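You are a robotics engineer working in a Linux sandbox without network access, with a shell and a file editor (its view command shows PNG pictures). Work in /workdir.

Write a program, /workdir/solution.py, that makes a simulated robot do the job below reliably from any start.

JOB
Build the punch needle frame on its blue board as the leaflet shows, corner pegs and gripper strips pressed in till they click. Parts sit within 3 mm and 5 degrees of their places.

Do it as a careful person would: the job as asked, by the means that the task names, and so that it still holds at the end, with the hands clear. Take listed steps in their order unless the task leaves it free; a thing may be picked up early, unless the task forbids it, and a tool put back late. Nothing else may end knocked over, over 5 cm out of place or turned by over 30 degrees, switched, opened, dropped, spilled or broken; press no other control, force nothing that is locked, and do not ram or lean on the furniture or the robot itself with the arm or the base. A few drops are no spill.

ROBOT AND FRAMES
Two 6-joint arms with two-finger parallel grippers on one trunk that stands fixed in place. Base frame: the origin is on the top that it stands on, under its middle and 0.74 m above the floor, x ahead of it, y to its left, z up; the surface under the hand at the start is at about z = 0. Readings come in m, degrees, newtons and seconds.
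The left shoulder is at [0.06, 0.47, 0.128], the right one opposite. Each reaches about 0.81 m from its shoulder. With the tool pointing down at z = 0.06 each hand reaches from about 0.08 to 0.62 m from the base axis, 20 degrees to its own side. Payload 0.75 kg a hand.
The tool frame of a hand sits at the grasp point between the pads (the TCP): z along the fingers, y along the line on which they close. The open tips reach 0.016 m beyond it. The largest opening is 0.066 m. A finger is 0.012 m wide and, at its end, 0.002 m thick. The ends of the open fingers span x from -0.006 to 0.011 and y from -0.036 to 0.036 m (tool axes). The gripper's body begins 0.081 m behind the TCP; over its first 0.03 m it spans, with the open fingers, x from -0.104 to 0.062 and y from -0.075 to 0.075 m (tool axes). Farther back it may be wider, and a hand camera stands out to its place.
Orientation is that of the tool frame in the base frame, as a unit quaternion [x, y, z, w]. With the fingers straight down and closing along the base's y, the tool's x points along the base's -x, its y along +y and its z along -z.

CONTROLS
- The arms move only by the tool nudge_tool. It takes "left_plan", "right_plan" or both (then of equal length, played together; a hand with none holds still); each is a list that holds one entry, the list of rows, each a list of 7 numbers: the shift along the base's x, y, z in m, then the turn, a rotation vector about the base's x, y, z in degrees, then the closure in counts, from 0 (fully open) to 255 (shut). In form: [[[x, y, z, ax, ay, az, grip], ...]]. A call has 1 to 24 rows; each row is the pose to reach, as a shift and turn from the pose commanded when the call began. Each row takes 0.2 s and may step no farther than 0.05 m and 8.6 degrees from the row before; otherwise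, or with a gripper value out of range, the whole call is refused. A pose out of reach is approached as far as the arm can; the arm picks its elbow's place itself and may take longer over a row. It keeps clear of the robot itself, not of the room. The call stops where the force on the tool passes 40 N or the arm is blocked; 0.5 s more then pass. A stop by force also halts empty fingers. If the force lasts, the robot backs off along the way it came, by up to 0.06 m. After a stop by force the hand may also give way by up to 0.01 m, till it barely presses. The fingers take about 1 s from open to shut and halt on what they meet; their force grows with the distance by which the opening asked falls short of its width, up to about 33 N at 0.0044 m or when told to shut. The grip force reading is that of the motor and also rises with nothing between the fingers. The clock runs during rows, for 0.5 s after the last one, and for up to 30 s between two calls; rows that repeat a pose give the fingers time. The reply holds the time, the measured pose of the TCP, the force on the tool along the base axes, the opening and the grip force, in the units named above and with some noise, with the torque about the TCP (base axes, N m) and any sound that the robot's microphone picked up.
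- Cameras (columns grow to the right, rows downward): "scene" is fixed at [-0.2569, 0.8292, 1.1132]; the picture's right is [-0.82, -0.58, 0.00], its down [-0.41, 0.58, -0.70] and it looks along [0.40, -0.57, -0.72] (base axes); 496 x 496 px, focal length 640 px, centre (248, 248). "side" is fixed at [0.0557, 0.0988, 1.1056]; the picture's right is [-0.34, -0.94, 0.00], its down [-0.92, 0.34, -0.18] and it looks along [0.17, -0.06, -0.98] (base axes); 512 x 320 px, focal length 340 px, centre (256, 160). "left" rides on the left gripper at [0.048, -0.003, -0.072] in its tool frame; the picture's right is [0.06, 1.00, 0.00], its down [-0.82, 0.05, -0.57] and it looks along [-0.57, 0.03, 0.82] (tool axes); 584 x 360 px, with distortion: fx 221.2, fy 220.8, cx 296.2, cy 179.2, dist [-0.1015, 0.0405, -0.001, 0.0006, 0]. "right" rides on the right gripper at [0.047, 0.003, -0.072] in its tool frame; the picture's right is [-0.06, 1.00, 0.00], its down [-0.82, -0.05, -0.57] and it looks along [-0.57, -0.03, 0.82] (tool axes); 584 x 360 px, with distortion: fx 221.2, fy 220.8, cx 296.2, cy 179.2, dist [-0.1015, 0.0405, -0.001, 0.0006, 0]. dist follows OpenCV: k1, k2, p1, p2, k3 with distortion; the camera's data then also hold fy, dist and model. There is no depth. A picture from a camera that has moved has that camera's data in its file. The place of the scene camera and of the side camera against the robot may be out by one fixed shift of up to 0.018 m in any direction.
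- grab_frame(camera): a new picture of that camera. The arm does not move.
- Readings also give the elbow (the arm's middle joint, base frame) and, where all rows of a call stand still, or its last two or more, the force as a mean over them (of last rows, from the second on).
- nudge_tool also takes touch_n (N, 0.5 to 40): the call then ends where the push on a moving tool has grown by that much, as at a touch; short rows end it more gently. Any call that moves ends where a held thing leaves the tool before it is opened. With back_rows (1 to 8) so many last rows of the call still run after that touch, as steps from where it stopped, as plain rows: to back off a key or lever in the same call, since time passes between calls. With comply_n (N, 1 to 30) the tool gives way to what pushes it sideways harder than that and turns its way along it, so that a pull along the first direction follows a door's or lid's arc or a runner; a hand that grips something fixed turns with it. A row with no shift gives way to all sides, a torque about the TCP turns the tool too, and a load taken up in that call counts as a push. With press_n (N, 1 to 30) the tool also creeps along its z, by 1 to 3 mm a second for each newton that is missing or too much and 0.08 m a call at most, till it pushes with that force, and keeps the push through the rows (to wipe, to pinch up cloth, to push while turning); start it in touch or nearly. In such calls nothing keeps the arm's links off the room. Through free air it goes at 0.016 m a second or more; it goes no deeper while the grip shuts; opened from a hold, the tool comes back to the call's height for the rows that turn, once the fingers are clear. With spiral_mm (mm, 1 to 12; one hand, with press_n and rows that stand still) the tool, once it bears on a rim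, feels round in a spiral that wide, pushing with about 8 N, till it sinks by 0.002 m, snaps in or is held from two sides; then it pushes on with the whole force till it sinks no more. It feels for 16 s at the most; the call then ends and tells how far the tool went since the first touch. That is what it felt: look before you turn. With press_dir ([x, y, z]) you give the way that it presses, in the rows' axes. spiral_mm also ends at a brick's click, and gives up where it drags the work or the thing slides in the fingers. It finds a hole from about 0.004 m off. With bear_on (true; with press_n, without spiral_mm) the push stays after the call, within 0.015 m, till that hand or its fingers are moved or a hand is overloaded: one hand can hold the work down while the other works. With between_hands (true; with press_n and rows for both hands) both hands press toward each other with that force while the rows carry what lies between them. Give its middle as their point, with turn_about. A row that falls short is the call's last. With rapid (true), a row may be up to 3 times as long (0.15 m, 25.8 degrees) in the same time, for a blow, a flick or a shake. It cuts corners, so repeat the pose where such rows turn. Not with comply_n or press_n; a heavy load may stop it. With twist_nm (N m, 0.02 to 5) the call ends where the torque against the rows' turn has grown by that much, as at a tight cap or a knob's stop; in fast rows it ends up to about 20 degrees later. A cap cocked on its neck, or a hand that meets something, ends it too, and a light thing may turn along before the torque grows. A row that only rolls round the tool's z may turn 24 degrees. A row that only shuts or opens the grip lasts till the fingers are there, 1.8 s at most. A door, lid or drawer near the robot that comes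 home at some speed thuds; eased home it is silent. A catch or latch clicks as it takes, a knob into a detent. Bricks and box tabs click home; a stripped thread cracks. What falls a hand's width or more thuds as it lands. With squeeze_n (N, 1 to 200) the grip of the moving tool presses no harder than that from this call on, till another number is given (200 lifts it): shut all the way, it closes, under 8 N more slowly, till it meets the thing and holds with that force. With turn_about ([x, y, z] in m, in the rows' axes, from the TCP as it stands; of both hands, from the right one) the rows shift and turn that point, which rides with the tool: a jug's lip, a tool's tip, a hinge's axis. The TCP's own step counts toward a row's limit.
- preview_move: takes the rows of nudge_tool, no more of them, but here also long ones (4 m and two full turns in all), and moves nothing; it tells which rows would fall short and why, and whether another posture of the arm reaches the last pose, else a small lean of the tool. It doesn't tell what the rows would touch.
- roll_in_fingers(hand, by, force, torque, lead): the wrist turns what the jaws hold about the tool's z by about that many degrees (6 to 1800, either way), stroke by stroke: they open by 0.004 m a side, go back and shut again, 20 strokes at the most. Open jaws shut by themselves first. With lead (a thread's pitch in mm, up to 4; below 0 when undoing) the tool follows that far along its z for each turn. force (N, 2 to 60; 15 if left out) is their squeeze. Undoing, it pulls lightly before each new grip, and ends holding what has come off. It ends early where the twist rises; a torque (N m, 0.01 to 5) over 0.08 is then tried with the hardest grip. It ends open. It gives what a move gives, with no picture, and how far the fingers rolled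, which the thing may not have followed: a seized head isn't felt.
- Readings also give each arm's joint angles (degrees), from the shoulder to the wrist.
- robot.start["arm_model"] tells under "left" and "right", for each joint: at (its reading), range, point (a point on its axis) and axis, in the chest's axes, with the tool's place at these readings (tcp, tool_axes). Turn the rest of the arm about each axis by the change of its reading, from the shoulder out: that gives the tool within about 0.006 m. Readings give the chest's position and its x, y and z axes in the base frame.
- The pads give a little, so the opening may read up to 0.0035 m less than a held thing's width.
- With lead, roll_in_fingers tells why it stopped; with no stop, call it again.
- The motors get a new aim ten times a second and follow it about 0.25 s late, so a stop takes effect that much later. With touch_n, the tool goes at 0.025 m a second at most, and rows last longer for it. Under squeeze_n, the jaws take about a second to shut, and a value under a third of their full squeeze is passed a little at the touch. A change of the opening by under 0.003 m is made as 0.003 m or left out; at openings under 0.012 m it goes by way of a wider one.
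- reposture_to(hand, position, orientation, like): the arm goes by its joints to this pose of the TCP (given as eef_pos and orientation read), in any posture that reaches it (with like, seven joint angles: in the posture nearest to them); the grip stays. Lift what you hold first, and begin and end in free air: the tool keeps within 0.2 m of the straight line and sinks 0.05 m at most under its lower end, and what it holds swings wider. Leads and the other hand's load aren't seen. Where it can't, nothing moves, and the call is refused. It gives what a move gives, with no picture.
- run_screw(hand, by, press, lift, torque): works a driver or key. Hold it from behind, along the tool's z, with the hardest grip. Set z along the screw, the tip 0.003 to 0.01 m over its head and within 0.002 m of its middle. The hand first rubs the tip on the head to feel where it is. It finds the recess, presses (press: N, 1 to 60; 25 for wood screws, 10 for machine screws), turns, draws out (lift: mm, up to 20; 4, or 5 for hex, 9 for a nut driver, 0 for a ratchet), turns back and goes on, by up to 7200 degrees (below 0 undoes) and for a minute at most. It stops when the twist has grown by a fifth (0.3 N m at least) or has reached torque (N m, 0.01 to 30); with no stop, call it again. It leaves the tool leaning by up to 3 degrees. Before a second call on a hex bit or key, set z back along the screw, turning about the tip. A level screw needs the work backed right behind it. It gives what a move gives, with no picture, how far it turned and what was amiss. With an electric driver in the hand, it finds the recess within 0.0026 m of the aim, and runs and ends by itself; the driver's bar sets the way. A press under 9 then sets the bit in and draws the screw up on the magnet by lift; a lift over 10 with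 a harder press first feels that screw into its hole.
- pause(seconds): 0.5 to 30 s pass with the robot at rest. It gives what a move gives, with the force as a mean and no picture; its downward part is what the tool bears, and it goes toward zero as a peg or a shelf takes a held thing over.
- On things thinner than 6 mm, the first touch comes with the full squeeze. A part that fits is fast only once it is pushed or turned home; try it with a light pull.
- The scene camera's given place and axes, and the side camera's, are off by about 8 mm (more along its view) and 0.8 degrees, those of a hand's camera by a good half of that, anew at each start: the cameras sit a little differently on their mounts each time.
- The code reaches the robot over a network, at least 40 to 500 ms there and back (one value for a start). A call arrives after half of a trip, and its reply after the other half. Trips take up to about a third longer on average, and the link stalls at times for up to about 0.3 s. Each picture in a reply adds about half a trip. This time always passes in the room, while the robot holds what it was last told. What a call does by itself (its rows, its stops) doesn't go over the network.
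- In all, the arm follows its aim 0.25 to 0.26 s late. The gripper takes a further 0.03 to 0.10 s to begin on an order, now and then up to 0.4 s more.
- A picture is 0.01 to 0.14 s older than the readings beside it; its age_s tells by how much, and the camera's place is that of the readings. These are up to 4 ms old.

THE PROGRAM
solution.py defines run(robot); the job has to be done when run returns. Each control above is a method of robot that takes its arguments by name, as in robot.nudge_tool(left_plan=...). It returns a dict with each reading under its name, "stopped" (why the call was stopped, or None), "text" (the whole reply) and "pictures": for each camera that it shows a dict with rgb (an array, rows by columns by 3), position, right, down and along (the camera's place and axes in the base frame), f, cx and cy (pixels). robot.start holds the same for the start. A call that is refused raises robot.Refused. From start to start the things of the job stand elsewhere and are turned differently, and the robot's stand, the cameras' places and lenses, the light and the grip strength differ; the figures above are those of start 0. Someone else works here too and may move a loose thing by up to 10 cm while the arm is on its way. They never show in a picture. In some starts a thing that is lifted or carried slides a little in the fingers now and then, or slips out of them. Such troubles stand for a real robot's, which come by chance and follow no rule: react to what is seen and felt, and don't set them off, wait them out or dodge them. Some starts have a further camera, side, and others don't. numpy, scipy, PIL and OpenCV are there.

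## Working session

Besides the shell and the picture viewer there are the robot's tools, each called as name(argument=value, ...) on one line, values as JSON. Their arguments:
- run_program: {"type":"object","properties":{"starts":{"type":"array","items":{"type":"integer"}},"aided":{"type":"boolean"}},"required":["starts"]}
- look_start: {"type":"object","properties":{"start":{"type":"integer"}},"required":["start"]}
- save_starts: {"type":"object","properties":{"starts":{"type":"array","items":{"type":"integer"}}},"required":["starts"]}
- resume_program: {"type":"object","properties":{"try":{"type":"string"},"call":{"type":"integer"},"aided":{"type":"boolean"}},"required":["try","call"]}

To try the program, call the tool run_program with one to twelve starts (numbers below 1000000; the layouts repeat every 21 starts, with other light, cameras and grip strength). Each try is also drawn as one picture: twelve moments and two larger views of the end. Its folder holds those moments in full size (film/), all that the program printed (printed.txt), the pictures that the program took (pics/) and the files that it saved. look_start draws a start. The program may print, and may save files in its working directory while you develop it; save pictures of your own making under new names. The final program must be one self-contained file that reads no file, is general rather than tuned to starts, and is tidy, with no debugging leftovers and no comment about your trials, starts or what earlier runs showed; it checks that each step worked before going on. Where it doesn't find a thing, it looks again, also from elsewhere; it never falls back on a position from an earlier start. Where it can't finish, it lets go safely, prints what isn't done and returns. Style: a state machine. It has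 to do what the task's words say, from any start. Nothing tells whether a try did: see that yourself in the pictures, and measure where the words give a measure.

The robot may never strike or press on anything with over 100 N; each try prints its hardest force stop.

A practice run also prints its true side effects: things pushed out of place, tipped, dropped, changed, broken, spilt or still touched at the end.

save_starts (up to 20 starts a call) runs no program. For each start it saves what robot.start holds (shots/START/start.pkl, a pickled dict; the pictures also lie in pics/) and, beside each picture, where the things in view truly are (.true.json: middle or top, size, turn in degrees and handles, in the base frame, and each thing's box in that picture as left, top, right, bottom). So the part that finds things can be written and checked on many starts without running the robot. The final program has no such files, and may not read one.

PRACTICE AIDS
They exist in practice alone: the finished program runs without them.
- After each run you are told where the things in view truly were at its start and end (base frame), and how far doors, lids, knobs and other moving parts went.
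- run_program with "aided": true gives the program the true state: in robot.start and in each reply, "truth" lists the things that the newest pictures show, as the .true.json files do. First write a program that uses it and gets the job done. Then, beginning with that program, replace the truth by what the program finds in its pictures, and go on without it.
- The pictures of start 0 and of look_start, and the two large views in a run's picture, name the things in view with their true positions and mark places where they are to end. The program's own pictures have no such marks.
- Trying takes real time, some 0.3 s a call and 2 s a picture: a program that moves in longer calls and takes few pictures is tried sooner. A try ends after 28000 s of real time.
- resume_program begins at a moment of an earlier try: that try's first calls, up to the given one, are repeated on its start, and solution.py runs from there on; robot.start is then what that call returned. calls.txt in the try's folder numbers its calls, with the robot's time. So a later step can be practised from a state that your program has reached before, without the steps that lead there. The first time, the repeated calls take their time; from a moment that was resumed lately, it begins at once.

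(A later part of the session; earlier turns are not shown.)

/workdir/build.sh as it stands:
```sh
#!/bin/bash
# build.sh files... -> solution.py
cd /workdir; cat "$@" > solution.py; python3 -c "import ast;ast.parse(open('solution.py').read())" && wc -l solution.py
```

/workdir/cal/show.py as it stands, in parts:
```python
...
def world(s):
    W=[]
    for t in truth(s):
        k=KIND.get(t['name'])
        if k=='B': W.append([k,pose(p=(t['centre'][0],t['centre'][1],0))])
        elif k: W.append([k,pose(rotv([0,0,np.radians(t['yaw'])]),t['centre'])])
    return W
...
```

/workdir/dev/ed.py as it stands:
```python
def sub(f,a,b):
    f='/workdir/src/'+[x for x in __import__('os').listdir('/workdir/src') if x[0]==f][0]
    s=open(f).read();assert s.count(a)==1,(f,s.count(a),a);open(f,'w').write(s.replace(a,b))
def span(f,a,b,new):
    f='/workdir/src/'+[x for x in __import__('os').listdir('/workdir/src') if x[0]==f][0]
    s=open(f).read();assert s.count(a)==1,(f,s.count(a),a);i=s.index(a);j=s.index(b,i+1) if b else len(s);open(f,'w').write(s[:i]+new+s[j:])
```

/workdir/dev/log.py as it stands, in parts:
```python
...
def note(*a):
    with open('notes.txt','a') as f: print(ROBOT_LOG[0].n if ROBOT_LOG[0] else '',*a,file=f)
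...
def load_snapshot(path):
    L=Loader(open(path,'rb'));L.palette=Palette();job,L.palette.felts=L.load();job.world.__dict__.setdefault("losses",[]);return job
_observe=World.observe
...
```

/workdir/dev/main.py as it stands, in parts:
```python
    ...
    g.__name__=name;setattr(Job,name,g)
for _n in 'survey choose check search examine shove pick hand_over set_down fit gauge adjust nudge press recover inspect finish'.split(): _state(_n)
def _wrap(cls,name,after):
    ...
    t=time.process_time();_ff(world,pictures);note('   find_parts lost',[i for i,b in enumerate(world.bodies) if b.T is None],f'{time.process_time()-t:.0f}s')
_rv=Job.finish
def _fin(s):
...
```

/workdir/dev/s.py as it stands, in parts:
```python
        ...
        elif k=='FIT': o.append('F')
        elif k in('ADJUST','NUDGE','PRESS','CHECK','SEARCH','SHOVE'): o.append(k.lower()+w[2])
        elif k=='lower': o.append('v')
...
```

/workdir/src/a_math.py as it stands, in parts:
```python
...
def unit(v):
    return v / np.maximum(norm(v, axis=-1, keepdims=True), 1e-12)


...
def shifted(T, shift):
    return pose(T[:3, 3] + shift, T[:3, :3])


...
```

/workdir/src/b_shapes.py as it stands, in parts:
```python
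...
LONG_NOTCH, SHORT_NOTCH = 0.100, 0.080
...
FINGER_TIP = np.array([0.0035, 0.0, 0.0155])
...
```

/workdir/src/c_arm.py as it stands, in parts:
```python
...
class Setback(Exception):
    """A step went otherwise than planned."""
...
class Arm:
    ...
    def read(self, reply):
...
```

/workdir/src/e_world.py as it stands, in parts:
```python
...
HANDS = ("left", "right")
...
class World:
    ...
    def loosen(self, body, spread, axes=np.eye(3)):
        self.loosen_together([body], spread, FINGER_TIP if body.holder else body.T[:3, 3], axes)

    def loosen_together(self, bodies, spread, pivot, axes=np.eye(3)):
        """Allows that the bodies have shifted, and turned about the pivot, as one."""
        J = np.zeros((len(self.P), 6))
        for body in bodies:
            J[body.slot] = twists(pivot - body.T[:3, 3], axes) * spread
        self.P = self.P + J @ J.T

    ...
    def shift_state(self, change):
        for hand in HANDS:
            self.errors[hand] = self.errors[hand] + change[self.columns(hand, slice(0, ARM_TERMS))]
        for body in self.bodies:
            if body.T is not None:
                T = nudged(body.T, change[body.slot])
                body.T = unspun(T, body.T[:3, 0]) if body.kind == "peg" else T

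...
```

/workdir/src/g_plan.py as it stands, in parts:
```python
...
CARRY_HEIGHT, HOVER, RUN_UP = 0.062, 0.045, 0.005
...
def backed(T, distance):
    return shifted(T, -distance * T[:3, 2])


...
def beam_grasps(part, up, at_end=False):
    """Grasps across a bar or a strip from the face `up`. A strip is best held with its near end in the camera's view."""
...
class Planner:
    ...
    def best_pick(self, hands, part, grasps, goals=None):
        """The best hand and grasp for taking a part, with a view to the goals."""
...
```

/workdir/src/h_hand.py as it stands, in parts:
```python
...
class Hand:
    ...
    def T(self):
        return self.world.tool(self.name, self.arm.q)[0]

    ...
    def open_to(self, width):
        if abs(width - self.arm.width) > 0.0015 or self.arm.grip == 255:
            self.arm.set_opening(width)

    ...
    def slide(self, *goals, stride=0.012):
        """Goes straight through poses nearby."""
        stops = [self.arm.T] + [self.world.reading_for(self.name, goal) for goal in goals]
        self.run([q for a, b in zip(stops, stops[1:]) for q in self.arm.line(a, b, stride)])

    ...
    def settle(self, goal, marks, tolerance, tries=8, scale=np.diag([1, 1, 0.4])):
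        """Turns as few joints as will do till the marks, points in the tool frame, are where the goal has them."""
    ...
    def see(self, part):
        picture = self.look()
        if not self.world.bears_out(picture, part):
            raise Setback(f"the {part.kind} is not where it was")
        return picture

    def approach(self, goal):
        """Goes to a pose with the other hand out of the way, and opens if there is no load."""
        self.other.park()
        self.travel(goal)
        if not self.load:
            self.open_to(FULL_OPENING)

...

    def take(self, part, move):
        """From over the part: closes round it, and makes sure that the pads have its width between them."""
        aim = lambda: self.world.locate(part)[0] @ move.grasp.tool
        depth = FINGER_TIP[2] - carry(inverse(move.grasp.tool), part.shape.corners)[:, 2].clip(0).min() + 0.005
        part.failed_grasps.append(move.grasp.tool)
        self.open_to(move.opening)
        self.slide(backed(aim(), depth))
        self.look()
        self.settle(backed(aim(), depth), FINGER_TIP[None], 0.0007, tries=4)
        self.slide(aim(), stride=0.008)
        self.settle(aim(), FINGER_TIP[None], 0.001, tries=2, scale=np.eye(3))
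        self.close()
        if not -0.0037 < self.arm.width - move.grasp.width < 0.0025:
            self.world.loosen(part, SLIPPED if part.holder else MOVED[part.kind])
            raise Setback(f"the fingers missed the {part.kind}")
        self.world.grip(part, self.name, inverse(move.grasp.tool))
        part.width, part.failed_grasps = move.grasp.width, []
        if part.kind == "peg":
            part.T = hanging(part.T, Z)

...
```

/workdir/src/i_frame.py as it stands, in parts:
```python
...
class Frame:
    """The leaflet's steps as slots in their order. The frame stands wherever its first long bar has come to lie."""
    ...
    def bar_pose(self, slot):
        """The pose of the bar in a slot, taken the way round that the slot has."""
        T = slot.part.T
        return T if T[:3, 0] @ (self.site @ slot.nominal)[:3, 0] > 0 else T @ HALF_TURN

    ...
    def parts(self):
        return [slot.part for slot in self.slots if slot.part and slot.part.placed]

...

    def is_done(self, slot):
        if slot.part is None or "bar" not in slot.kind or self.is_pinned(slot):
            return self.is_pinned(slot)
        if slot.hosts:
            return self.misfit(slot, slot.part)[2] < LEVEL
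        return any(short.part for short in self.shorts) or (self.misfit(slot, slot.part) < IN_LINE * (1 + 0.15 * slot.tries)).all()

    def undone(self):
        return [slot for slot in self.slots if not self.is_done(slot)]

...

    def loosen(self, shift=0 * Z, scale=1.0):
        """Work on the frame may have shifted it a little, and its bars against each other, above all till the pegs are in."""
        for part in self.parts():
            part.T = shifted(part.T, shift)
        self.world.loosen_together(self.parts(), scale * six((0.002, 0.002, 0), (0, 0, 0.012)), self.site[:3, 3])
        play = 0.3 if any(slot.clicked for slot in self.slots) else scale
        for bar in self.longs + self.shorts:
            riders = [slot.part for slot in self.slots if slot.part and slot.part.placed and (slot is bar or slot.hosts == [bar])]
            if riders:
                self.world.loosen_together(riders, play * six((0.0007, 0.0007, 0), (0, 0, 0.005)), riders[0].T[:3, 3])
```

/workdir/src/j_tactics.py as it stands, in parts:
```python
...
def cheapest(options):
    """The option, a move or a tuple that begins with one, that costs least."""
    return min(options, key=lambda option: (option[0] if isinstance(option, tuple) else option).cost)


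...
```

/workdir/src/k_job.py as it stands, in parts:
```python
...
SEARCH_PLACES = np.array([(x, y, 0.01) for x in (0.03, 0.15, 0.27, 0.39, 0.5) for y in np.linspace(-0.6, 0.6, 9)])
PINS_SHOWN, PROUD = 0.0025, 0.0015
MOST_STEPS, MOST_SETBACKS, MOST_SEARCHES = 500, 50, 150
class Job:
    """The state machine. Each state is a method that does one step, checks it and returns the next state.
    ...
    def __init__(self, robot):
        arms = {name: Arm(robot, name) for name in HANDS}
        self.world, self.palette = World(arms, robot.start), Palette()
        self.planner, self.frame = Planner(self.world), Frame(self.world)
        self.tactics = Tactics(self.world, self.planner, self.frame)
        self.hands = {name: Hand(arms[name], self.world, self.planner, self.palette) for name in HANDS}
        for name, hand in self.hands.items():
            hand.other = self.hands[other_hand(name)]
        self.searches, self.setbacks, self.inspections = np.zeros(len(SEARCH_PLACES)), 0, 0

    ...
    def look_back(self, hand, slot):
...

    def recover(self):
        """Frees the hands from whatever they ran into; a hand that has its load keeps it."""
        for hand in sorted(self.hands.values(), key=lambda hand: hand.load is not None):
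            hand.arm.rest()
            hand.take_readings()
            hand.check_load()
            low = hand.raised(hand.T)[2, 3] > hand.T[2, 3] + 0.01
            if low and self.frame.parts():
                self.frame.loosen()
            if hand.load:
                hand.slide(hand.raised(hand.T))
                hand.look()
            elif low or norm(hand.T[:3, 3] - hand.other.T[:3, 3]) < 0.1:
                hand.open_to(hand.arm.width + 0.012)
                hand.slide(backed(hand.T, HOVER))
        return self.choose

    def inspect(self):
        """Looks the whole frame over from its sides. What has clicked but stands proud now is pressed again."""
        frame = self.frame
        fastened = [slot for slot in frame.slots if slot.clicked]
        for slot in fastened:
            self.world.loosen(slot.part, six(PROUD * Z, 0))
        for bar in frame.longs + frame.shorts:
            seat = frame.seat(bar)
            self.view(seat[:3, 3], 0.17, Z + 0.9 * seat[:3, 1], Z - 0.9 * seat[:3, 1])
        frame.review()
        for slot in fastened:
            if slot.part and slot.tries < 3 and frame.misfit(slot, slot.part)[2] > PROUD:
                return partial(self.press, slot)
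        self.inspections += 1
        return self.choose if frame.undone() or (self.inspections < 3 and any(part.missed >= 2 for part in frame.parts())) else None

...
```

```bash
cd /workdir/dev; export OMP_NUM_THREADS=1; grep -n "frame.loosen(" ../src/*.py; cat ../src/a_math.py | sed -n 1,90p; cat > /tmp/e1.py <<'E'
from ed import *
sub('i','''    def is_done(self, slot):''','''    def shear(self):
        """How far the play in the joints has let the first long bar get ahead of the second."""
        a, b, *shorts = (self.bar_pose(slot) for slot in self.longs + self.shorts)
        return np.mean([(a - b)[:3, 3]] + [2 * SHORT_NOTCH * T[:3, 0] for T in shorts], axis=0) @ unit(a[:3, 0] + b[:3, 0])

    def shearing(self):
        """How the world's state changes with the shear."""
        change = np.zeros(len(self.world.P))
        for slot in self.slots:
            if slot.part and slot.part.placed:
                change[slot.part.slot] = np.r_[self.site[:3, 0] * slot.nominal[1, 3], -Z * ("short" in slot.kind)] / (2 * SHORT_NOTCH)
        return change

    def is_done(self, slot):''')
span('i','    def loosen(self, shift','        self.world.loosen_together(self.parts()','''    def loosen(self, scale=1.0):
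        """Work on the frame may have shifted and sheared it a little, and its bars against each other, above all till the pegs are in."""
        shearing = scale * 0.0008 * self.shearing()
        self.world.P = self.world.P + np.outer(shearing, shearing)
''')
sub('h','''    def take(self, part, move):
        """From over''','''    def clasp(self, part, move):
        """From over''')
sub('h','''            raise Setback(f"the fingers missed the {part.kind}")
''','''            raise Setback(f"the fingers missed the {part.kind}")

    def take(self, part, move):
        self.clasp(part, move)
''')
sub('k','PINS_SHOWN, PROUD = 0.0025, 0.0015','PINS_SHOWN, PROUD, SQUARE = 0.0025, 0.0015, 0.0012')
sub('k','''self.setbacks, self.inspections = np.zeros(len(SEARCH_PLACES)), 0, 0''','''self.setbacks, self.inspections, self.squarings = np.zeros(len(SEARCH_PLACES)), 0, 0, 0''')
sub('k','''    def recover(self):''','''    def square(self):
        """Takes hold of a long bar of the finished frame, and shifts it along till the corners are square."""
        frame, self.squarings = self.frame, self.squarings + 1
        move, slot = cheapest((self.planner.best_pick(HANDS, slot.part, beam_grasps(slot.part, np.eye(4))), slot) for slot in frame.longs)
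        if not move:
            raise Setback("the fingers have no room round the long bars")
        hand = self.hands[move.hand]
        hand.approach(backed(slot.part.T @ move.grasp.tool, HOVER))
        hand.see(slot.part)
        hand.clasp(slot.part, move)
        shear, axes = frame.shear(), frame.site[:3, :3]
        goal = shifted(hand.T, -shear * np.sign(slot.nominal[1, 3]) * axes[:, 0])
        self.world.shift_state(-shear * frame.shearing())
        frame.loosen(scale=2)
        hand.settle(goal, FINGER_TIP[None], 0.0003, tries=6, scale=axes * (1, 0.3, 0.2))
        hand.open_to(move.opening)
        hand.slide(backed(hand.T, HOVER))
        return self.look_back(hand, slot)

    def recover(self):''')
sub('k','''        self.inspections += 1
''','''        if not frame.undone() and abs(frame.shear()) > SQUARE + 0.0003 * self.squarings and self.squarings < 6:
            return self.square
        self.inspections += 1
''')
E
PYTHONPATH=. python3 /tmp/e1.py; sed -i 's/nudge press recover/nudge press square recover/' main.py; sed -i 's/job.world.__dict__.setdefault("losses",\[\])/job.__dict__.setdefault("squarings",0)/' log.py
sed -i "s/'SEARCH','SHOVE'): o.append(k.lower()+w\[2\])/'SEARCH','SHOVE','SQUARE'): o.append(k.lower()+w[2])/" s.py
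cat >> main.py <<'E'
E
python3 - <<'E'
s=open('/workdir/dev/main.py').read()
s=s.replace("_rv=Job.finish","_sh=Frame.shear\ndef _shear(s):\n    r=_sh(s);note('    shear',f'{r*1e3:.2f}');return r\nFrame.shear=_shear\n_rv=Job.finish")
open('/workdir/dev/main.py','w').write(s)
E
cd ..; ./build.sh src/*.py dev/log.py dev/main.py; grep INSPECT runs/044_start169/notes.txt runs/044_start161/notes.txt runs/045_start175/notes.txt runs/045_start173/notes.txt; N=$(grep INSPECT runs/044_start169/notes.txt | cut -d' ' -f1); echo /workdir/runs/044_start169/snap/$N.pkl > resume.txt
```

```text
../src/k_job.py:139:                self.frame.loosen(scale=2)
../src/k_job.py:299:        frame.loosen(seat[:3, 1] * out * (0.0025 + slack))
../src/k_job.py:314:            self.frame.loosen(scale=0.3)
../src/k_job.py:324:        self.frame.loosen()
../src/k_job.py:381:        frame.loosen()
../src/k_job.py:403:        self.frame.loosen()
../src/k_job.py:414:                self.frame.loosen()
import itertools
from dataclasses import dataclass, field, replace
from functools import partial

import cv2
import numpy as np
from scipy.spatial.transform import Rotation

cv2.setNumThreads(1)

# ------------------------------------------------------------------ poses

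X, Y, Z = np.eye(3)
DOWN = np.diag([-1.0, 1.0, -1.0])
DEG = np.pi / 180
norm = np.linalg.norm


def unit(v):
    return v / np.maximum(norm(v, axis=-1, keepdims=True), 1e-12)


def skew(v):
    return np.array([[0, -v[2], v[1]], [v[2], 0, -v[0]], [-v[1], v[0], 0]])


def turn(rotvec):
    return cv2.Rodrigues(np.asarray(rotvec, float).reshape(3, 1))[0]


def turn_of(R):
    return Rotation.from_matrix(R).as_rotvec()


def swing(a, b):
    """The shortest turn that takes the unit vector a to b, as a rotation vector."""
    axis = np.cross(a, b)
    return unit(axis) * np.arctan2(norm(axis), a @ b)


def pose(p=(0, 0, 0), R=np.eye(3)):
    T = np.eye(4)
    T[:3, :3], T[:3, 3] = R, p
    return T


def flat(x, y, z, yaw):
    return pose((x, y, z), turn(Z * yaw))


def heading(T):
    return np.arctan2(T[1, 0], T[0, 0])


def levelled(T):
    return flat(*T[:3, 3], heading(T))


def inverse(T):
    return pose(-T[:3, :3].T @ T[:3, 3], T[:3, :3].T)


def carry(T, points):
    return np.asarray(points) @ T[:3, :3].T + T[:3, 3]


def shifted(T, shift):
    return pose(T[:3, 3] + shift, T[:3, :3])


def nudged(T, step):
    """T after a shift (step[:3]) and a turn about its own origin (step[3:])."""
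    return pose(T[:3, 3] + step[:3], turn(step[3:]) @ T[:3, :3])


def step_between(A, B):
    return np.r_[B[:3, 3] - A[:3, 3], turn_of(B[:3, :3] @ A[:3, :3].T)]


def twists(point, R=np.eye(3)):
    """Maps a shift and a turn about `point`, in the axes R, to a twist about the origin."""
    out = np.zeros((6, 6))
    out[:3, :3] = out[3:, 3:] = R
    out[:3, 3:] = skew(point) @ R
    return out


def six(shift, angle):
    """A step's six numbers from its shift and its turn, each one number or three."""
    return np.r_[np.broadcast_to(shift, 3), np.broadcast_to(angle, 3)].astype(float)
2743 solution.py
runs/044_start169/notes.txt:1021 INSPECT t=1438
runs/044_start161/notes.txt:957 INSPECT t=1333
runs/045_start175/notes.txt:889 INSPECT t=1350
runs/045_start173/notes.txt:993 INSPECT t=1476
```

```bash
cd /workdir && cat src/i_frame.py
```

```text
# ------------------------------------------------------------------ the frame

ENTRY = {"long bar": 0.0, "short bar": BAR_HEIGHT, "peg": SHANK_LENGTH, "long strip": GROOVE_DEPTH, "short strip": GROOVE_DEPTH}
MARKS = {kind: np.outer((1, -1), X * reach) for kind, reach in
         (("long bar", LONG_NOTCH), ("short bar", SHORT_NOTCH), ("long strip", 0.07), ("short strip", 0.055))}
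MARKS["peg"] = -SHANK_LENGTH * Z[None]
IN_SLOT = {"long bar": (0.02, 0.02, 0.004), "short bar": (0.014, 0.006, 0.028), "peg": (0.003, 0.003, 0.019),
           "long strip": (0.003, 0.002, 0.004), "short strip": (0.003, 0.002, 0.004)}
UNSEATED = {"short bar": six((0.004, 0.0003, 0.005), (0.01, 0.05, 0)), "peg": six((0, 0, 0.004), 0.01),
            "long strip": six((0.002, 0.0002, 0.002), (0.03, 0.02, 0)), "short strip": six((0.002, 0.0002, 0.002), (0.03, 0.025, 0))}
LEEWAY = {"peg": 0.005, "long strip": 0.0015, "short strip": 0.0015}
IN_LINE, LEVEL = np.array([0.003, 0.002, 0.003]), 0.003


@dataclass(eq=False)
class Slot:
    """A part's place in the frame, and the places of the bars that carry it."""
    kind: str
    nominal: np.ndarray
    hosts: list = field(default_factory=list)
    part: Body = None
    clicked: bool = False
    tries: int = 0
    lead: int = 0


class Frame:
    """The leaflet's steps as slots in their order. The frame stands wherever its first long bar has come to lie."""

    def __init__(self, world):
        self.world, self.site = world, None
        self.longs = [Slot("long bar", flat(0, side * SHORT_NOTCH, BAR_HEIGHT / 2, 0)) for side in (1, -1)]
        self.shorts = [Slot("short bar", flat(end * LONG_NOTCH, 0, BAR_HEIGHT / 2, np.pi / 2), self.longs) for end in (1, -1)]
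        pegs = [Slot("peg", bar.nominal @ pose((end * SHORT_NOTCH, 0, BAR_HEIGHT / 2)), [bar]) for bar in self.shorts for end in (1, -1)]
        strips = [Slot(bar.kind.replace("bar", "strip"), bar.nominal @ pose(Z * ((BAR_HEIGHT + STRIP_HEIGHT) / 2 - GROOVE_DEPTH)), [bar])
                  for bar in self.longs + self.shorts]
        self.slots = self.longs + self.shorts + pegs + strips

    def choose_site(self):
        """A place on the felt that the building arm reaches well and that few parts have to leave."""
        board = self.world.board.T

        def cost(site):
            covered = sum(self.overlaps(site, SITE_HALF + 0.01, part) for part in self.world.loose_parts() if part.kind != "long bar")
            return covered + ((site[1, 3] - 0.17) / 0.06) ** 2 + 10 * (site[1, 3] < 0.11)

        ends = FELT_HALF[1] - SITE_HALF[0] - 0.015
        self.site = min((board @ flat(-0.02, along, BOARD_TOP, np.pi / 2) for along in np.arange(-0.1, ends, 0.005)), key=cost)

    @staticmethod
    def overlaps(T, half, part):
        """Whether a part reaches into the rectangle of these half sizes round T."""
        corners = part.shape.corners
        points = carry(inverse(T) @ part.T, np.linspace(corners[:4], corners[4:], 25).reshape(-1, 3))
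        return (abs(points[:, :2]) < half).all(1).any()

    def bar_pose(self, slot):
        """The pose of the bar in a slot, taken the way round that the slot has."""
        T = slot.part.T
        return T if T[:3, 0] @ (self.site @ slot.nominal)[:3, 0] > 0 else T @ HALF_TURN

    def follow_bars(self):
        first = next((slot for slot in self.longs if slot.part and slot.part.placed), None)
        if first:
            self.site = levelled(self.bar_pose(first)) @ inverse(first.nominal)

    def seat(self, slot):
        """Where the part of a slot has to end, by the bars that are there."""
        self.follow_bars()
        if not slot.hosts:
            return self.site @ slot.nominal
        if len(slot.hosts) == 1:
            return self.bar_pose(slot.hosts[0]) @ inverse(slot.hosts[0].nominal) @ slot.nominal
        a, b = (carry(self.bar_pose(host), X * slot.nominal[0, 3]) for host in slot.hosts)
        return flat(*(a + b) / 2, np.arctan2(*(a - b)[1::-1]))

    def goals(self, slot):
        """The seat, with some leeway in height, in each turn that the part may have; over a peg, the camera is best inside the frame."""
        seat = shifted(self.seat(slot), Z * LEEWAY.get(slot.kind, 0))
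        if slot.kind != "peg":
            return [(0.0, seat), (0.0, seat @ HALF_TURN)]
        inward = unit((self.site[:3, 3] - seat[:3, 3]) * (1, 1, 0))
        return [(1 - T[:3, 0] @ inward, T) for T in (seat @ flat(0, 0, 0, yaw * DEG) for yaw in range(15, 360, 30))]

    def misfit(self, slot, part):
        """How far a part's ends are from their places: along the slot, across it and in height."""
        T, marks = inverse(self.seat(slot)) @ part.T, MARKS[slot.kind]
        if T[2, 2] < 0.95:
            return np.full(3, np.inf)
        return abs(carry(T if T[0, 0] > 0 else T @ HALF_TURN, marks) - marks).max(0)

    def parts(self):
        return [slot.part for slot in self.slots if slot.part and slot.part.placed]

    def is_pinned(self, slot):
        """Whether the slot's part has clicked, or lies under one that has."""
        return slot.clicked or any(self.is_pinned(other) for other in self.slots if slot in other.hosts)

    def review(self):
        """Notes which part is in which slot. What is pinned stays; what carries something, while it is seen about there."""
        self.follow_bars()
        pinned = [slot for slot in self.slots if self.is_pinned(slot)]
        carriers = [host for slot in self.slots if slot.part for host in slot.hosts]
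        for part in self.world.parts:
            part.placed = any(slot.part is part for slot in pinned)
        for slot in (slot for slot in self.slots if slot not in pinned):
            slot.part, reach = None, np.add(IN_SLOT[slot.kind], 0.005 * (slot in carriers))
            for part in self.world.loose_parts() if all(host.part for host in slot.hosts) else ():
                if not slot.part and part.kind == slot.kind and (self.misfit(slot, part) < reach).all():
                    slot.part, part.placed = part, True

    def notch_gaps(self, slot, T):
        """From the notches of a short bar at T to those of the long bars, in the axes of its seat."""
        notches = np.array([carry(self.bar_pose(host), X * slot.nominal[0, 3]) for host in slot.hosts])
        return (notches - carry(T, MARKS[slot.kind])) @ self.seat(slot)[:3, :3]

    def skew(self, slot):
        """The turn that would set a short bar's seat square to the long bars."""
        along = sum(self.bar_pose(host)[:3, 0] for host in slot.hosts) @ self.seat(slot)[:3, :3]
        return np.arctan2(along[0], -along[1])

    def shear(self):
        """How far the play in the joints has let the first long bar get ahead of the second."""
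        a, b, *shorts = (self.bar_pose(slot) for slot in self.longs + self.shorts)
        return np.mean([(a - b)[:3, 3]] + [2 * SHORT_NOTCH * T[:3, 0] for T in shorts], axis=0) @ unit(a[:3, 0] + b[:3, 0])

    def shearing(self):
        """How the world's state changes with the shear."""
        change = np.zeros(len(self.world.P))
        for slot in self.slots:
            if slot.part and slot.part.placed:
                change[slot.part.slot] = np.r_[self.site[:3, 0] * slot.nominal[1, 3], -Z * ("short" in slot.kind)] / (2 * SHORT_NOTCH)
        return change

    def is_done(self, slot):
        if slot.part is None or "bar" not in slot.kind or self.is_pinned(slot):
            return self.is_pinned(slot)
        if slot.hosts:
            return self.misfit(slot, slot.part)[2] < LEVEL
        return any(short.part for short in self.shorts) or (self.misfit(slot, slot.part) < IN_LINE * (1 + 0.15 * slot.tries)).all()

    def undone(self):
        return [slot for slot in self.slots if not self.is_done(slot)]

    def step(self):
        """The slots that are left of the leaflet's present step."""
        undone = self.undone()
        return [slot for slot in undone if slot.kind == undone[0].kind]

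    def blockers(self, slot):
        seat, half = self.seat(slot), SHAPES[slot.kind].high[:2] + 0.008
        return [part for part in self.world.loose_parts() if self.overlaps(seat, half, part)]

    def loosen(self, scale=1.0):
        """Work on the frame may have shifted and sheared it a little, and its bars against each other, above all till the pegs are in."""
        shearing = scale * 0.0008 * self.shearing()
        self.world.P = self.world.P + np.outer(shearing, shearing)
        self.world.loosen_together(self.parts(), scale * six((0.002, 0.002, 0), (0, 0, 0.012)), self.site[:3, 3])
        play = 0.3 if any(slot.clicked for slot in self.slots) else scale
        for bar in self.longs + self.shorts:
            riders = [slot.part for slot in self.slots if slot.part and slot.part.placed and (slot is bar or slot.hosts == [bar])]
            if riders:
                self.world.loosen_together(riders, play * six((0.0007, 0.0007, 0), (0, 0, 0.005)), riders[0].T[:3, 3])
```

```bash
cd /workdir && cat src/k_job.py
```

```text
# ------------------------------------------------------------------ the job

SURVEY_VIEWS = ((0.28, 0.02, -90, 15), (0.28, 0.16, -90, 0), (0.3, 0.33, -90, 0), (0.3, 0.5, -90, 0),
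                (0.42, 0.36, 0, 0), (0.38, 0.1, 0, 10), (0.2, 0.14, 0, 0), (0.09, 0.17, 0, -10))
SEARCH_PLACES = np.array([(x, y, 0.01) for x in (0.03, 0.15, 0.27, 0.39, 0.5) for y in np.linspace(-0.6, 0.6, 9)])
PINS_SHOWN, PROUD, SQUARE = 0.0025, 0.0015, 0.0012
MOST_STEPS, MOST_SETBACKS, MOST_SEARCHES = 500, 50, 150


class Job:
    """The state machine. Each state is a method that does one step, checks it and returns the next state.

    survey -> choose -> check | search | examine | shove | pick | hand_over | set_down | fit | gauge | adjust | nudge
    | press -> choose ... -> inspect -> finish. A setback in any state leads to recover, and from there to choose again."""

    def __init__(self, robot):
        arms = {name: Arm(robot, name) for name in HANDS}
        self.world, self.palette = World(arms, robot.start), Palette()
        self.planner, self.frame = Planner(self.world), Frame(self.world)
        self.tactics = Tactics(self.world, self.planner, self.frame)
        self.hands = {name: Hand(arms[name], self.world, self.planner, self.palette) for name in HANDS}
        for name, hand in self.hands.items():
            hand.other = self.hands[other_hand(name)]
        self.searches, self.setbacks, self.inspections, self.squarings = np.zeros(len(SEARCH_PLACES)), 0, 0, 0

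    def run(self, state):
        for _ in range(MOST_STEPS):
            if state is None or self.setbacks > MOST_SETBACKS:
                break
            try:
                state = state()
            except Setback as setback:
                print(f"Setback: {setback}.")
                self.setbacks += 1
                state = self.recover
        self.finish()

    def view(self, target, distance, *facings):
        """Takes a picture of the target, from above or from one of these sides, with the hand that can do it best."""
        move = cheapest(self.planner.best_view(target, distance, unit(facing)) for facing in facings or [Z])
        if move:
            hand = self.hands[move.hand]
            hand.approach(hand.raised(move.goal) if hand.load else move.goal)
            return hand.look()

    def survey(self):
        """Sweeps the bench with both hand cameras, and finds the board and the parts."""
        world, sweeps = self.world, []
        for hand in self.hands.values():
            sweeps.append([])
            for x, y, yaw, slant in SURVEY_VIEWS:
                jitter = world.rng.uniform(-0.005, 0.005, 3) * min(self.setbacks, 4)
                hand.approach(viewpoint((x, y * hand.side, 0) + jitter, yaw * hand.side * DEG, 0.32, slant * DEG))
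                sweeps[-1].append(hand.snap())
            world.learn_mount(sweeps[-1])
        pictures = sum(sweeps, [])
        for picture in pictures:
            world.observe(picture)
        if not find_board(world, pictures):
            raise Setback("the board was not found")
        for sweep in sweeps:
            lock_on_board(world, sweep)
        for picture in pictures:
            world.observe(picture)
        find_parts(world, pictures)
        for picture in pictures:
            world.observe(picture)
        self.frame.choose_site()
        return self.choose

    def choose(self):
        """Decides from what is known what has to be done next."""
        world, frame = self.world, self.frame
        if frame.site is None:
            return self.survey
        frame.review()
        load = next((part for part in world.parts if part.holder), None)
        for part in frame.parts() + ([] if load else world.loose_parts()):
            if part.missed >= 2:
                return partial(self.check, part)
        if load:
            return self.choose_for_load(load)
        if not frame.step():
            return self.inspect
        for part in world.parts:
            wanted = part.kind == frame.step()[0].kind and not any(other.kind == part.kind for other in world.loose_parts())
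            if part.T is None and (wanted or part.last_pose is not None):
                return partial(self.search, part)
        for slot in frame.step():
            if slot.part:
                return self.choose_remedy(slot)
        for part in world.loose_parts():
            if part.kind == frame.step()[0].kind and "strip" in part.kind and not part.pins_known:
                return partial(self.examine, part)
        move, part = self.tactics.next_pick()
        if move.cost > CRAMPED:
            shove, cramped = self.tactics.next_shove()
            if shove:
                return partial(self.shove, cramped, shove)
        if not move:
            for part in world.loose_parts():
                if part.kind == frame.step()[0].kind:
                    part.missed = 2
            raise Setback(f"no way to bring a {frame.step()[0].kind} to its place was found")
        return partial(self.pick, part, move)

    def choose_remedy(self, slot):
        """A part that is in its slot but not home is helped there, or else taken out for a new try."""
        part = slot.part
        if slot.kind == "long bar":
            return partial(self.adjust, slot)
        if slot.kind == "short bar":
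            if slot.tries < 4 and abs(part.T[2, 1]) < 5 * DEG and self.frame.misfit(slot, part)[2] < BAR_HEIGHT / 2 + 2 * LEVEL:
                return partial(self.nudge, slot)
        elif slot.kind == "peg" or slot.tries < 2:
            return partial(self.press, slot)
        part.placed, slot.part, slot.tries = False, None, 0
        return partial(self.pick, part, self.tactics.fetching(part))

    def choose_for_load(self, part):
        """A held part goes to its slot or to the other hand; it is set down where neither will do or it can't be made out."""
        fitting, slot = self.tactics.fitting(part)
        clear = part.missed < 4 and (part.pins_known or "strip" not in part.kind)
        options = [(fitting, partial(self.fit, slot)), (self.tactics.handing(part), self.hand_over)] if clear else []
        if not options or cheapest(options)[0].cost > DETOUR:
            options.append((self.tactics.setting_down(part), self.set_down))
        move, state = cheapest(options)
        if not move:
            raise Setback(f"no place for the {part.kind} in hand was found")
        return partial(state, part, move)

    def check(self, part):
        """Looks from two sides at a part that pictures have failed to show. Unless it is pinned or plainly there, it is sought anew."""
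        world, pictures, across = self.world, [], turn(Z * heading(part.T)) @ Y
        pinned = any(slot.part is part and self.frame.is_pinned(slot) for slot in self.frame.slots)
        for side in (1, -1):
            if part.placed:
                self.frame.loosen(scale=2)
            else:
                world.loosen(part, MOVED[part.kind])
            pictures += filter(None, [self.view(part.T[:3, 3], 0.18, Z + 0.4 * side * across)])
        part.missed = 0
        if not pinned and (not pictures or put_to_test(world, pictures, part, part.T)[0] < (GOOD if part.placed else SURE)):
            world.forget(part)
            find_parts(world, pictures)
        return self.choose

    def search(self, part):
        """Looks for a part, first round its last place and where its kind is kept, and then wherever it has looked least."""
        if self.searches.sum() > MOST_SEARCHES:
            return None
        pictures, distances = [], norm(SEARCH_PLACES - carry(self.world.board.T, RACK_CENTRE * (part.kind == "peg")), axis=1) + 0.1
        if part.last_pose is not None:
            distances = np.minimum(distances, norm(SEARCH_PLACES - part.last_pose[:3, 3], axis=1))
        for index in np.argsort(distances + 0.2 * self.searches)[:2]:
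            self.searches[index] += 1
            pictures += filter(None, [self.view(SEARCH_PLACES[index], 0.23)])
        find_parts(self.world, pictures)
        return self.choose

    def examine(self, part):
        """Finds which face of a strip bears the pins: the one that shows them, or else one that can't be seen."""
        rolls, ribbing = [pose(R=turn(X * quarter * np.pi / 2)) for quarter in range(4)], np.zeros(4)
        for distance, side in ((0.14, 1), (0.14, -1), (0.12, 0)):
            across = unit(np.cross(Z, part.T[:3, 0]))
            picture = self.view(part.T[:3, 3], distance, Z + side * across)
            if picture and not self.world.bears_out(picture, part):
                return self.choose
            if picture:
                ribbing = np.maximum(ribbing, [picture.ribbing(part.shape, part.T @ roll) for roll in rolls])
            if ribbing.max() > 2 * PINS_SHOWN:
                break
        unseen_and_high = np.array([(part.T @ roll)[2, 2] for roll in rolls]) - 3 * (ribbing > 0)
        face = rolls[(ribbing if ribbing.max() > PINS_SHOWN else unseen_and_high).argmax()]
        part.T, part.pins_known = part.T @ face, True
        self.world.loosen(part, six(0.001, 0.01))
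        return self.choose

    def pick(self, part, move):
        """Goes over a part, plans anew from the close view, and takes it."""
        for _ in range(3):
            if not move:
                raise Setback(f"the fingers have no room round the {part.kind}")
            hand, planned = self.hands[move.hand], backed(part.T @ move.grasp.tool, HOVER)
            hand.approach(planned)
            hand.see(part)
            move = self.tactics.fetching(part, [hand.name])
            if move and (abs(step_between(planned, backed(part.T @ move.grasp.tool, HOVER))) < six(0.02, 0.3)).all():
                hand.take(part, move)
                hand.slide(hand.raised(hand.T))
                hand.look()
                break
        return self.choose

    def shove(self, part, move):
        """Pushes a part that the fingers can't get round into the open."""
        hand, push = self.hands[move.hand], (move.goal - part.T)[:3, 3]
        hand.reach_beside(part, move.grasp)
        part.moves, part.missed = part.moves + 1, 2
        went = hand.sweep(part.T @ move.grasp.tool, unit(push * (1, 1, 0)), norm(push) + 0.002, stride=0.003)
        part.T = shifted(part.T, unit(push) * np.clip(went, 0, norm(push)))
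        return self.choose

    def hand_over(self, part, move):
        giver, taker = self.hands[part.holder], self.hands[move.hand]
        taker.park()
        giver.travel(move.goal @ inverse(part.T))
        giver.see(part)
        taker.travel(backed(self.world.locate(part)[0] @ move.grasp.tool, 2 * HOVER))
        taker.open_to(0.05)
        taker.slide(backed(self.world.locate(part)[0] @ move.grasp.tool, HOVER))
        taker.see(part)
        opening = part.width + 0.02
        taker.take(part, move)
        giver.open_to(opening)
        giver.slide(backed(giver.T, HOVER))
        giver.look()
        taker.look()
        giver.slide(backed(giver.T, HOVER))
        giver.park()
        return self.choose

    def set_down(self, part, move):
        hand = self.hands[part.holder]
        aim = lambda height: shifted(move.goal, Z * height) @ inverse(part.T)
        hand.other.park()
        hand.travel(aim(0.03))
        hand.look()
        hand.slide(aim(0.002), stride=0.008)
        hand.settle(aim(0.001), carry(part.T, MARKS[part.kind]), 0.0015, tries=3, scale=np.diag([0.5, 0.5, 1]))
        hand.let_go(move.opening)
        corners = carry(part.T, part.shape.corners)
        part.T, part.moves = shifted(part.T, -Z * (corners[:, 2] - ground(self.world, corners)).min().clip(0)), part.moves + 1
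        hand.open_to(FULL_OPENING)
        hand.see(part)
        return self.choose

    def aim_for(self, slot, part, move):
        """The tool's pose for the held part standing at some height over its seat, by the latest looks."""
        spin = pose(R=self.frame.seat(slot)[:3, :3].T @ move.goal[:3, :3])
        return lambda height, offset=np.eye(4): self.frame.seat(slot) @ pose(Z * height) @ offset @ spin @ inverse(part.T)

    def fit(self, slot, part, move):
        """Brings the held part into its slot, and presses it in if it is to click."""
        hand, aim, entry = self.hands[part.holder], self.aim_for(slot, part, move), ENTRY[slot.kind]
        hand.other.park()
        if slot.kind != "peg":
            hand.look_about(aim(entry))
        hand.travel(aim(entry + 0.025))
        picture = hand.see(part)
        if "strip" in part.kind and 0 < picture.ribbing(part.shape, self.world.locate(part)[0]) < PINS_SHOWN:
            part.pins_known = False
            raise Setback("the strip's pins are not on top")
        for host in slot.hosts:
            if host.part.missed:
                host.part.missed += 1
                raise Setback("the frame is not where it was")
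        hand.arm.clicked = False
        if slot.kind == "long bar":
            self.lay(hand, aim)
        elif slot.kind == "short bar":
            self.lap(hand, slot, aim)
        elif self.insert(hand, partial(aim, entry)):
            hand.push_till_click(12 if slot.kind == "peg" else 4, hand.T[2, 3] - aim(-0.003)[2, 3])
        elif slot.kind == "peg":
            hand.slide(aim(entry + 0.016), stride=0.006)
            raise Setback("the peg didn't find its hole")
        slot.clicked = hand.arm.clicked
        return self.release(hand, slot, move.opening)

    def lay(self, hand, aim):
        hand.slide(aim(0.004))
        for _ in range(2):
            hand.look()
            marks, axes = carry(hand.load.T, MARKS["long bar"]), self.frame.site[:3, :3]
            hand.settle(aim(0.0015), marks, 0.0004, tries=8, scale=axes * (0.5, 1, 0.2))

    def lap(self, hand, slot, aim):
        """Lowers a short bar between the walls of both notches, a little off along its length. It comes in rolled,
        so that its lower edge finds the outer walls and draws the long bars into line."""
        frame, part, out = self.frame, hand.load, -np.sign(slot.nominal[0, 3])
        seat, skew, edge = frame.seat(slot), frame.skew(slot), pose((0, out * BAR_WIDTH / 2, -BAR_HEIGHT / 2))
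        slot.lead = min((1, -1), key=lambda lead: self.planner.best_pick([BUILDER], replace(part, T=seat), end_pushes(part, -lead)).cost)
        along, slack = slot.lead * (0.004 + abs(frame.notch_gaps(slot, seat)[:, 0]).max()), abs(skew) * SHORT_NOTCH

        def at(push, depth, roll):
            across = push - depth * np.tan(roll * DEG)
            return aim(BAR_HEIGHT - depth, flat(along, out * across, 0, skew) @ edge @ pose(R=turn(-X * out * roll * DEG)) @ inverse(edge))

        marks = carry(inverse(aim(0)) @ seat @ edge, MARKS[part.kind])
        hand.slide(shifted(at(-0.005 - slack, 0, 18), 0.007 * Z))
        hand.look()
        hand.line_up(at(-0.005 - slack, 0, 18), marks, 0.001)
        hand.lower(at(-0.005 - slack, 0, 18), marks, 0.004, 3)
        hand.slide(at(0.0022 + slack, 0.0055, 18), stride=0.0015)
        hand.lower(at(0.0022 + slack, 0, 18), marks, 0.0035, 2)
        hand.slide(*(at(0.003 + slack, depth, roll) for depth, roll in ((0.0055, 10), (0.0062, 4), (0.0078, 0), (0.01, 0))), stride=0.0015)
        frame.loosen(seat[:3, 1] * out * (0.0025 + slack))
        if hand.height_over(aim(BAR_HEIGHT), marks) > -0.004:
            raise Setback("the short bar didn't go between the walls of the notches")

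    def insert(self, hand, aim):
        """Feels a peg into its hole or a strip into its groove, trying a little aside after a miss; true if it went in."""
        part = hand.load
        attempts, depth, leans = (8, 0.0022, 3) if part.kind == "peg" else (3, 0.0015, 2)
        for attempt in range(attempts):
            for height in (0.016, 0.005) if attempt else (0.005,):
                hand.slide(shifted(aim(), Z * height), stride=0.006)
                hand.look()
            marks, aside = carry(part.T, MARKS[part.kind]), turn(Z * 2.4 * attempt) @ X * 0.0007 * (attempt > 1)
            hand.line_up(shifted(aim(), aside), marks, 0.0005)
            hand.lower(aim(), marks, 0.0022, leans)
            self.frame.loosen(scale=0.3)
            hand.look()
            if hand.arm.clicked or hand.height_over(aim(), marks) < -depth:
                return True
        return False

    def release(self, hand, slot, opening):
        """Leaves the held part in the slot, and looks how the frame stands now."""
        slot.part, hand.load.placed = hand.load, True
        hand.let_go(opening)
        self.frame.loosen()
        return self.look_back(hand, slot)

    def look_back(self, hand, slot):
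        hand.open_to(FULL_OPENING)
        if slot.clicked:
            self.world.attach(slot.part, self.frame.seat(slot), slot.hosts[0].part)
        elif slot.hosts:
            self.world.loosen(slot.part, UNSEATED[slot.kind], slot.part.T[:3, :3])
        hand.look()
        if slot.kind == "long bar":
            hand.slide(shifted(hand.T, Z * 0.04))
            hand.look()
        return self.choose if slot.clicked or slot.kind in ("long bar", "peg") else partial(self.gauge, slot)

    def gauge(self, slot):
        """Looks at a short bar or a strip from its side, which shows how far down its ends are."""
        part, seat = slot.part, self.frame.seat(slot)
        part.T = flat(*part.T[:2, 3], seat[2, 3] + UNSEATED[slot.kind][2], heading(part.T))
        self.world.loosen(part, UNSEATED[slot.kind], part.T[:3, :3])
        picture = self.view(seat[:3, 3], 0.15, Z + 0.9 * seat[:3, 1], Z - 0.9 * seat[:3, 1])
        if picture:
            self.world.bears_out(picture, part)
        return self.choose

    def adjust(self, slot):
        """Shifts the second long bar where it lies till it is in line with the first."""
        part, slot.tries = slot.part, slot.tries + 1
        move = self.planner.best_pick(HANDS, part, beam_grasps(part, np.eye(4)))
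        if not move:
            raise Setback("the fingers have no room round the long bar")
        hand = self.hands[move.hand]
        hand.approach(backed(part.T @ move.grasp.tool, HOVER))
        hand.see(part)
        goal = max((goal for _, goal in self.frame.goals(slot)), key=lambda T: T[:3, 0] @ part.T[:3, 0])
        hand.take(part, move)
        self.lay(hand, self.aim_for(slot, part, Move(goal=goal)))
        return self.release(hand, slot, move.opening)

    def nudge(self, slot):
        """Pushes a short bar along with the shut fingers till its notches drop over the long bars."""
        frame, part, slot.tries = self.frame, slot.part, slot.tries + 1
        part.T = frame.bar_pose(slot)

        def shortfalls():
            gaps = frame.notch_gaps(slot, part.T)
            return gaps[gaps[:, 2] <= max(gaps[:, 2].min(), -LEVEL), 0]

        way = np.sign(shortfalls().mean() - 0.001 * slot.lead)
        move = self.planner.best_pick(HANDS, part, end_pushes(part, way))
        if not move:
            raise Setback("the fingers have no room at the end of the short bar")
        hand = self.hands[move.hand]
        hand.reach_beside(part, move.grasp)
        along, distance = way * levelled(part.T)[:3, 0], max(0, *way * shortfalls())
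        hand.sweep(part.T @ move.grasp.tool, along, distance + 0.001 + 0.001 * slot.tries, stride=0.0015)
        part.T = shifted(part.T, along * distance)
        frame.loosen()
        return self.look_back(hand, slot)

    def press(self, slot):
        """Presses a peg or a strip home with the shut fingertips."""
        part, slot.tries = slot.part, slot.tries + 1
        move = self.planner.best_pick(HANDS, part, fingertip_presses(part))
        if not move:
            raise Setback(f"the fingers have no room over the {part.kind}")
        hand = self.hands[move.hand]
        aim = lambda: part.T @ move.grasp.tool
        hand.approach(backed(aim(), HOVER))
        hand.see(part)
        hand.close()
        hand.arm.clicked = False
        hand.slide(backed(aim(), 0.012))
        hand.look()
        hand.slide(backed(aim(), 0.004), stride=0.004)
        hand.settle(backed(aim(), 0.003), FINGER_TIP[None], 0.001, tries=4)
        hand.push_till_click(8 * slot.tries if slot.clicked else 24, self.frame.misfit(slot, part)[2] + 0.009)
        slot.clicked |= hand.arm.clicked
        hand.slide(backed(hand.T, HOVER))
        self.frame.loosen()
        return self.look_back(hand, slot)

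    def square(self):
        """Takes hold of a long bar of the finished frame, and shifts it along till the corners are square."""
        frame, self.squarings = self.frame, self.squarings + 1
        move, slot = cheapest((self.planner.best_pick(HANDS, slot.part, beam_grasps(slot.part, np.eye(4))), slot) for slot in frame.longs)
        if not move:
            raise Setback("the fingers have no room round the long bars")
        hand = self.hands[move.hand]
        hand.approach(backed(slot.part.T @ move.grasp.tool, HOVER))
        hand.see(slot.part)
        hand.clasp(slot.part, move)
        shear, axes = frame.shear(), frame.site[:3, :3]
        goal = shifted(hand.T, -shear * np.sign(slot.nominal[1, 3]) * axes[:, 0])
        self.world.shift_state(-shear * frame.shearing())
        frame.loosen(scale=2)
        hand.settle(goal, FINGER_TIP[None], 0.0003, tries=6, scale=axes * (1, 0.3, 0.2))
        hand.open_to(move.opening)
        hand.slide(backed(hand.T, HOVER))
        return self.look_back(hand, slot)

    def recover(self):
        """Frees the hands from whatever they ran into; a hand that has its load keeps it."""
        for hand in sorted(self.hands.values(), key=lambda hand: hand.load is not None):
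            hand.arm.rest()
            hand.take_readings()
            hand.check_load()
            low = hand.raised(hand.T)[2, 3] > hand.T[2, 3] + 0.01
            if low and self.frame.parts():
                self.frame.loosen()
            if hand.load:
                hand.slide(hand.raised(hand.T))
                hand.look()
            elif low or norm(hand.T[:3, 3] - hand.other.T[:3, 3]) < 0.1:
                hand.open_to(hand.arm.width + 0.012)
                hand.slide(backed(hand.T, HOVER))
        return self.choose

    def inspect(self):
        """Looks the whole frame over from its sides. What has clicked but stands proud now is pressed again."""
        frame = self.frame
        fastened = [slot for slot in frame.slots if slot.clicked]
        for slot in fastened:
            self.world.loosen(slot.part, six(PROUD * Z, 0))
        for bar in frame.longs + frame.shorts:
            seat = frame.seat(bar)
            self.view(seat[:3, 3], 0.17, Z + 0.9 * seat[:3, 1], Z - 0.9 * seat[:3, 1])
        frame.review()
        for slot in fastened:
            if slot.part and slot.tries < 3 and frame.misfit(slot, slot.part)[2] > PROUD:
                return partial(self.press, slot)
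        if not frame.undone() and abs(frame.shear()) > SQUARE + 0.0003 * self.squarings and self.squarings < 6:
            return self.square
        self.inspections += 1
        return self.choose if frame.undone() or (self.inspections < 3 and any(part.missed >= 2 for part in frame.parts())) else None

    def put_away(self, hand):
        move = hand.load and self.tactics.setting_down(hand.load)
        if move:
            self.set_down(hand.load, move)

    def finish(self):
        """Puts down what is still held, takes the hands clear, and tells what isn't done."""
        actions = [action for hand in self.hands.values() for action in (partial(self.put_away, hand), hand.put_down_here, hand.park)]
        for action in [self.recover] + actions:
            try:
                action()
            except Setback as setback:
                print(f"Setback: {setback}.")
        undone = [slot.kind for slot in self.frame.undone()]
        print("Not done: " + ", ".join(undone) + "." if undone else "The frame is built.")


def run(robot):
    job = Job(robot)
    job.run(job.survey)
```

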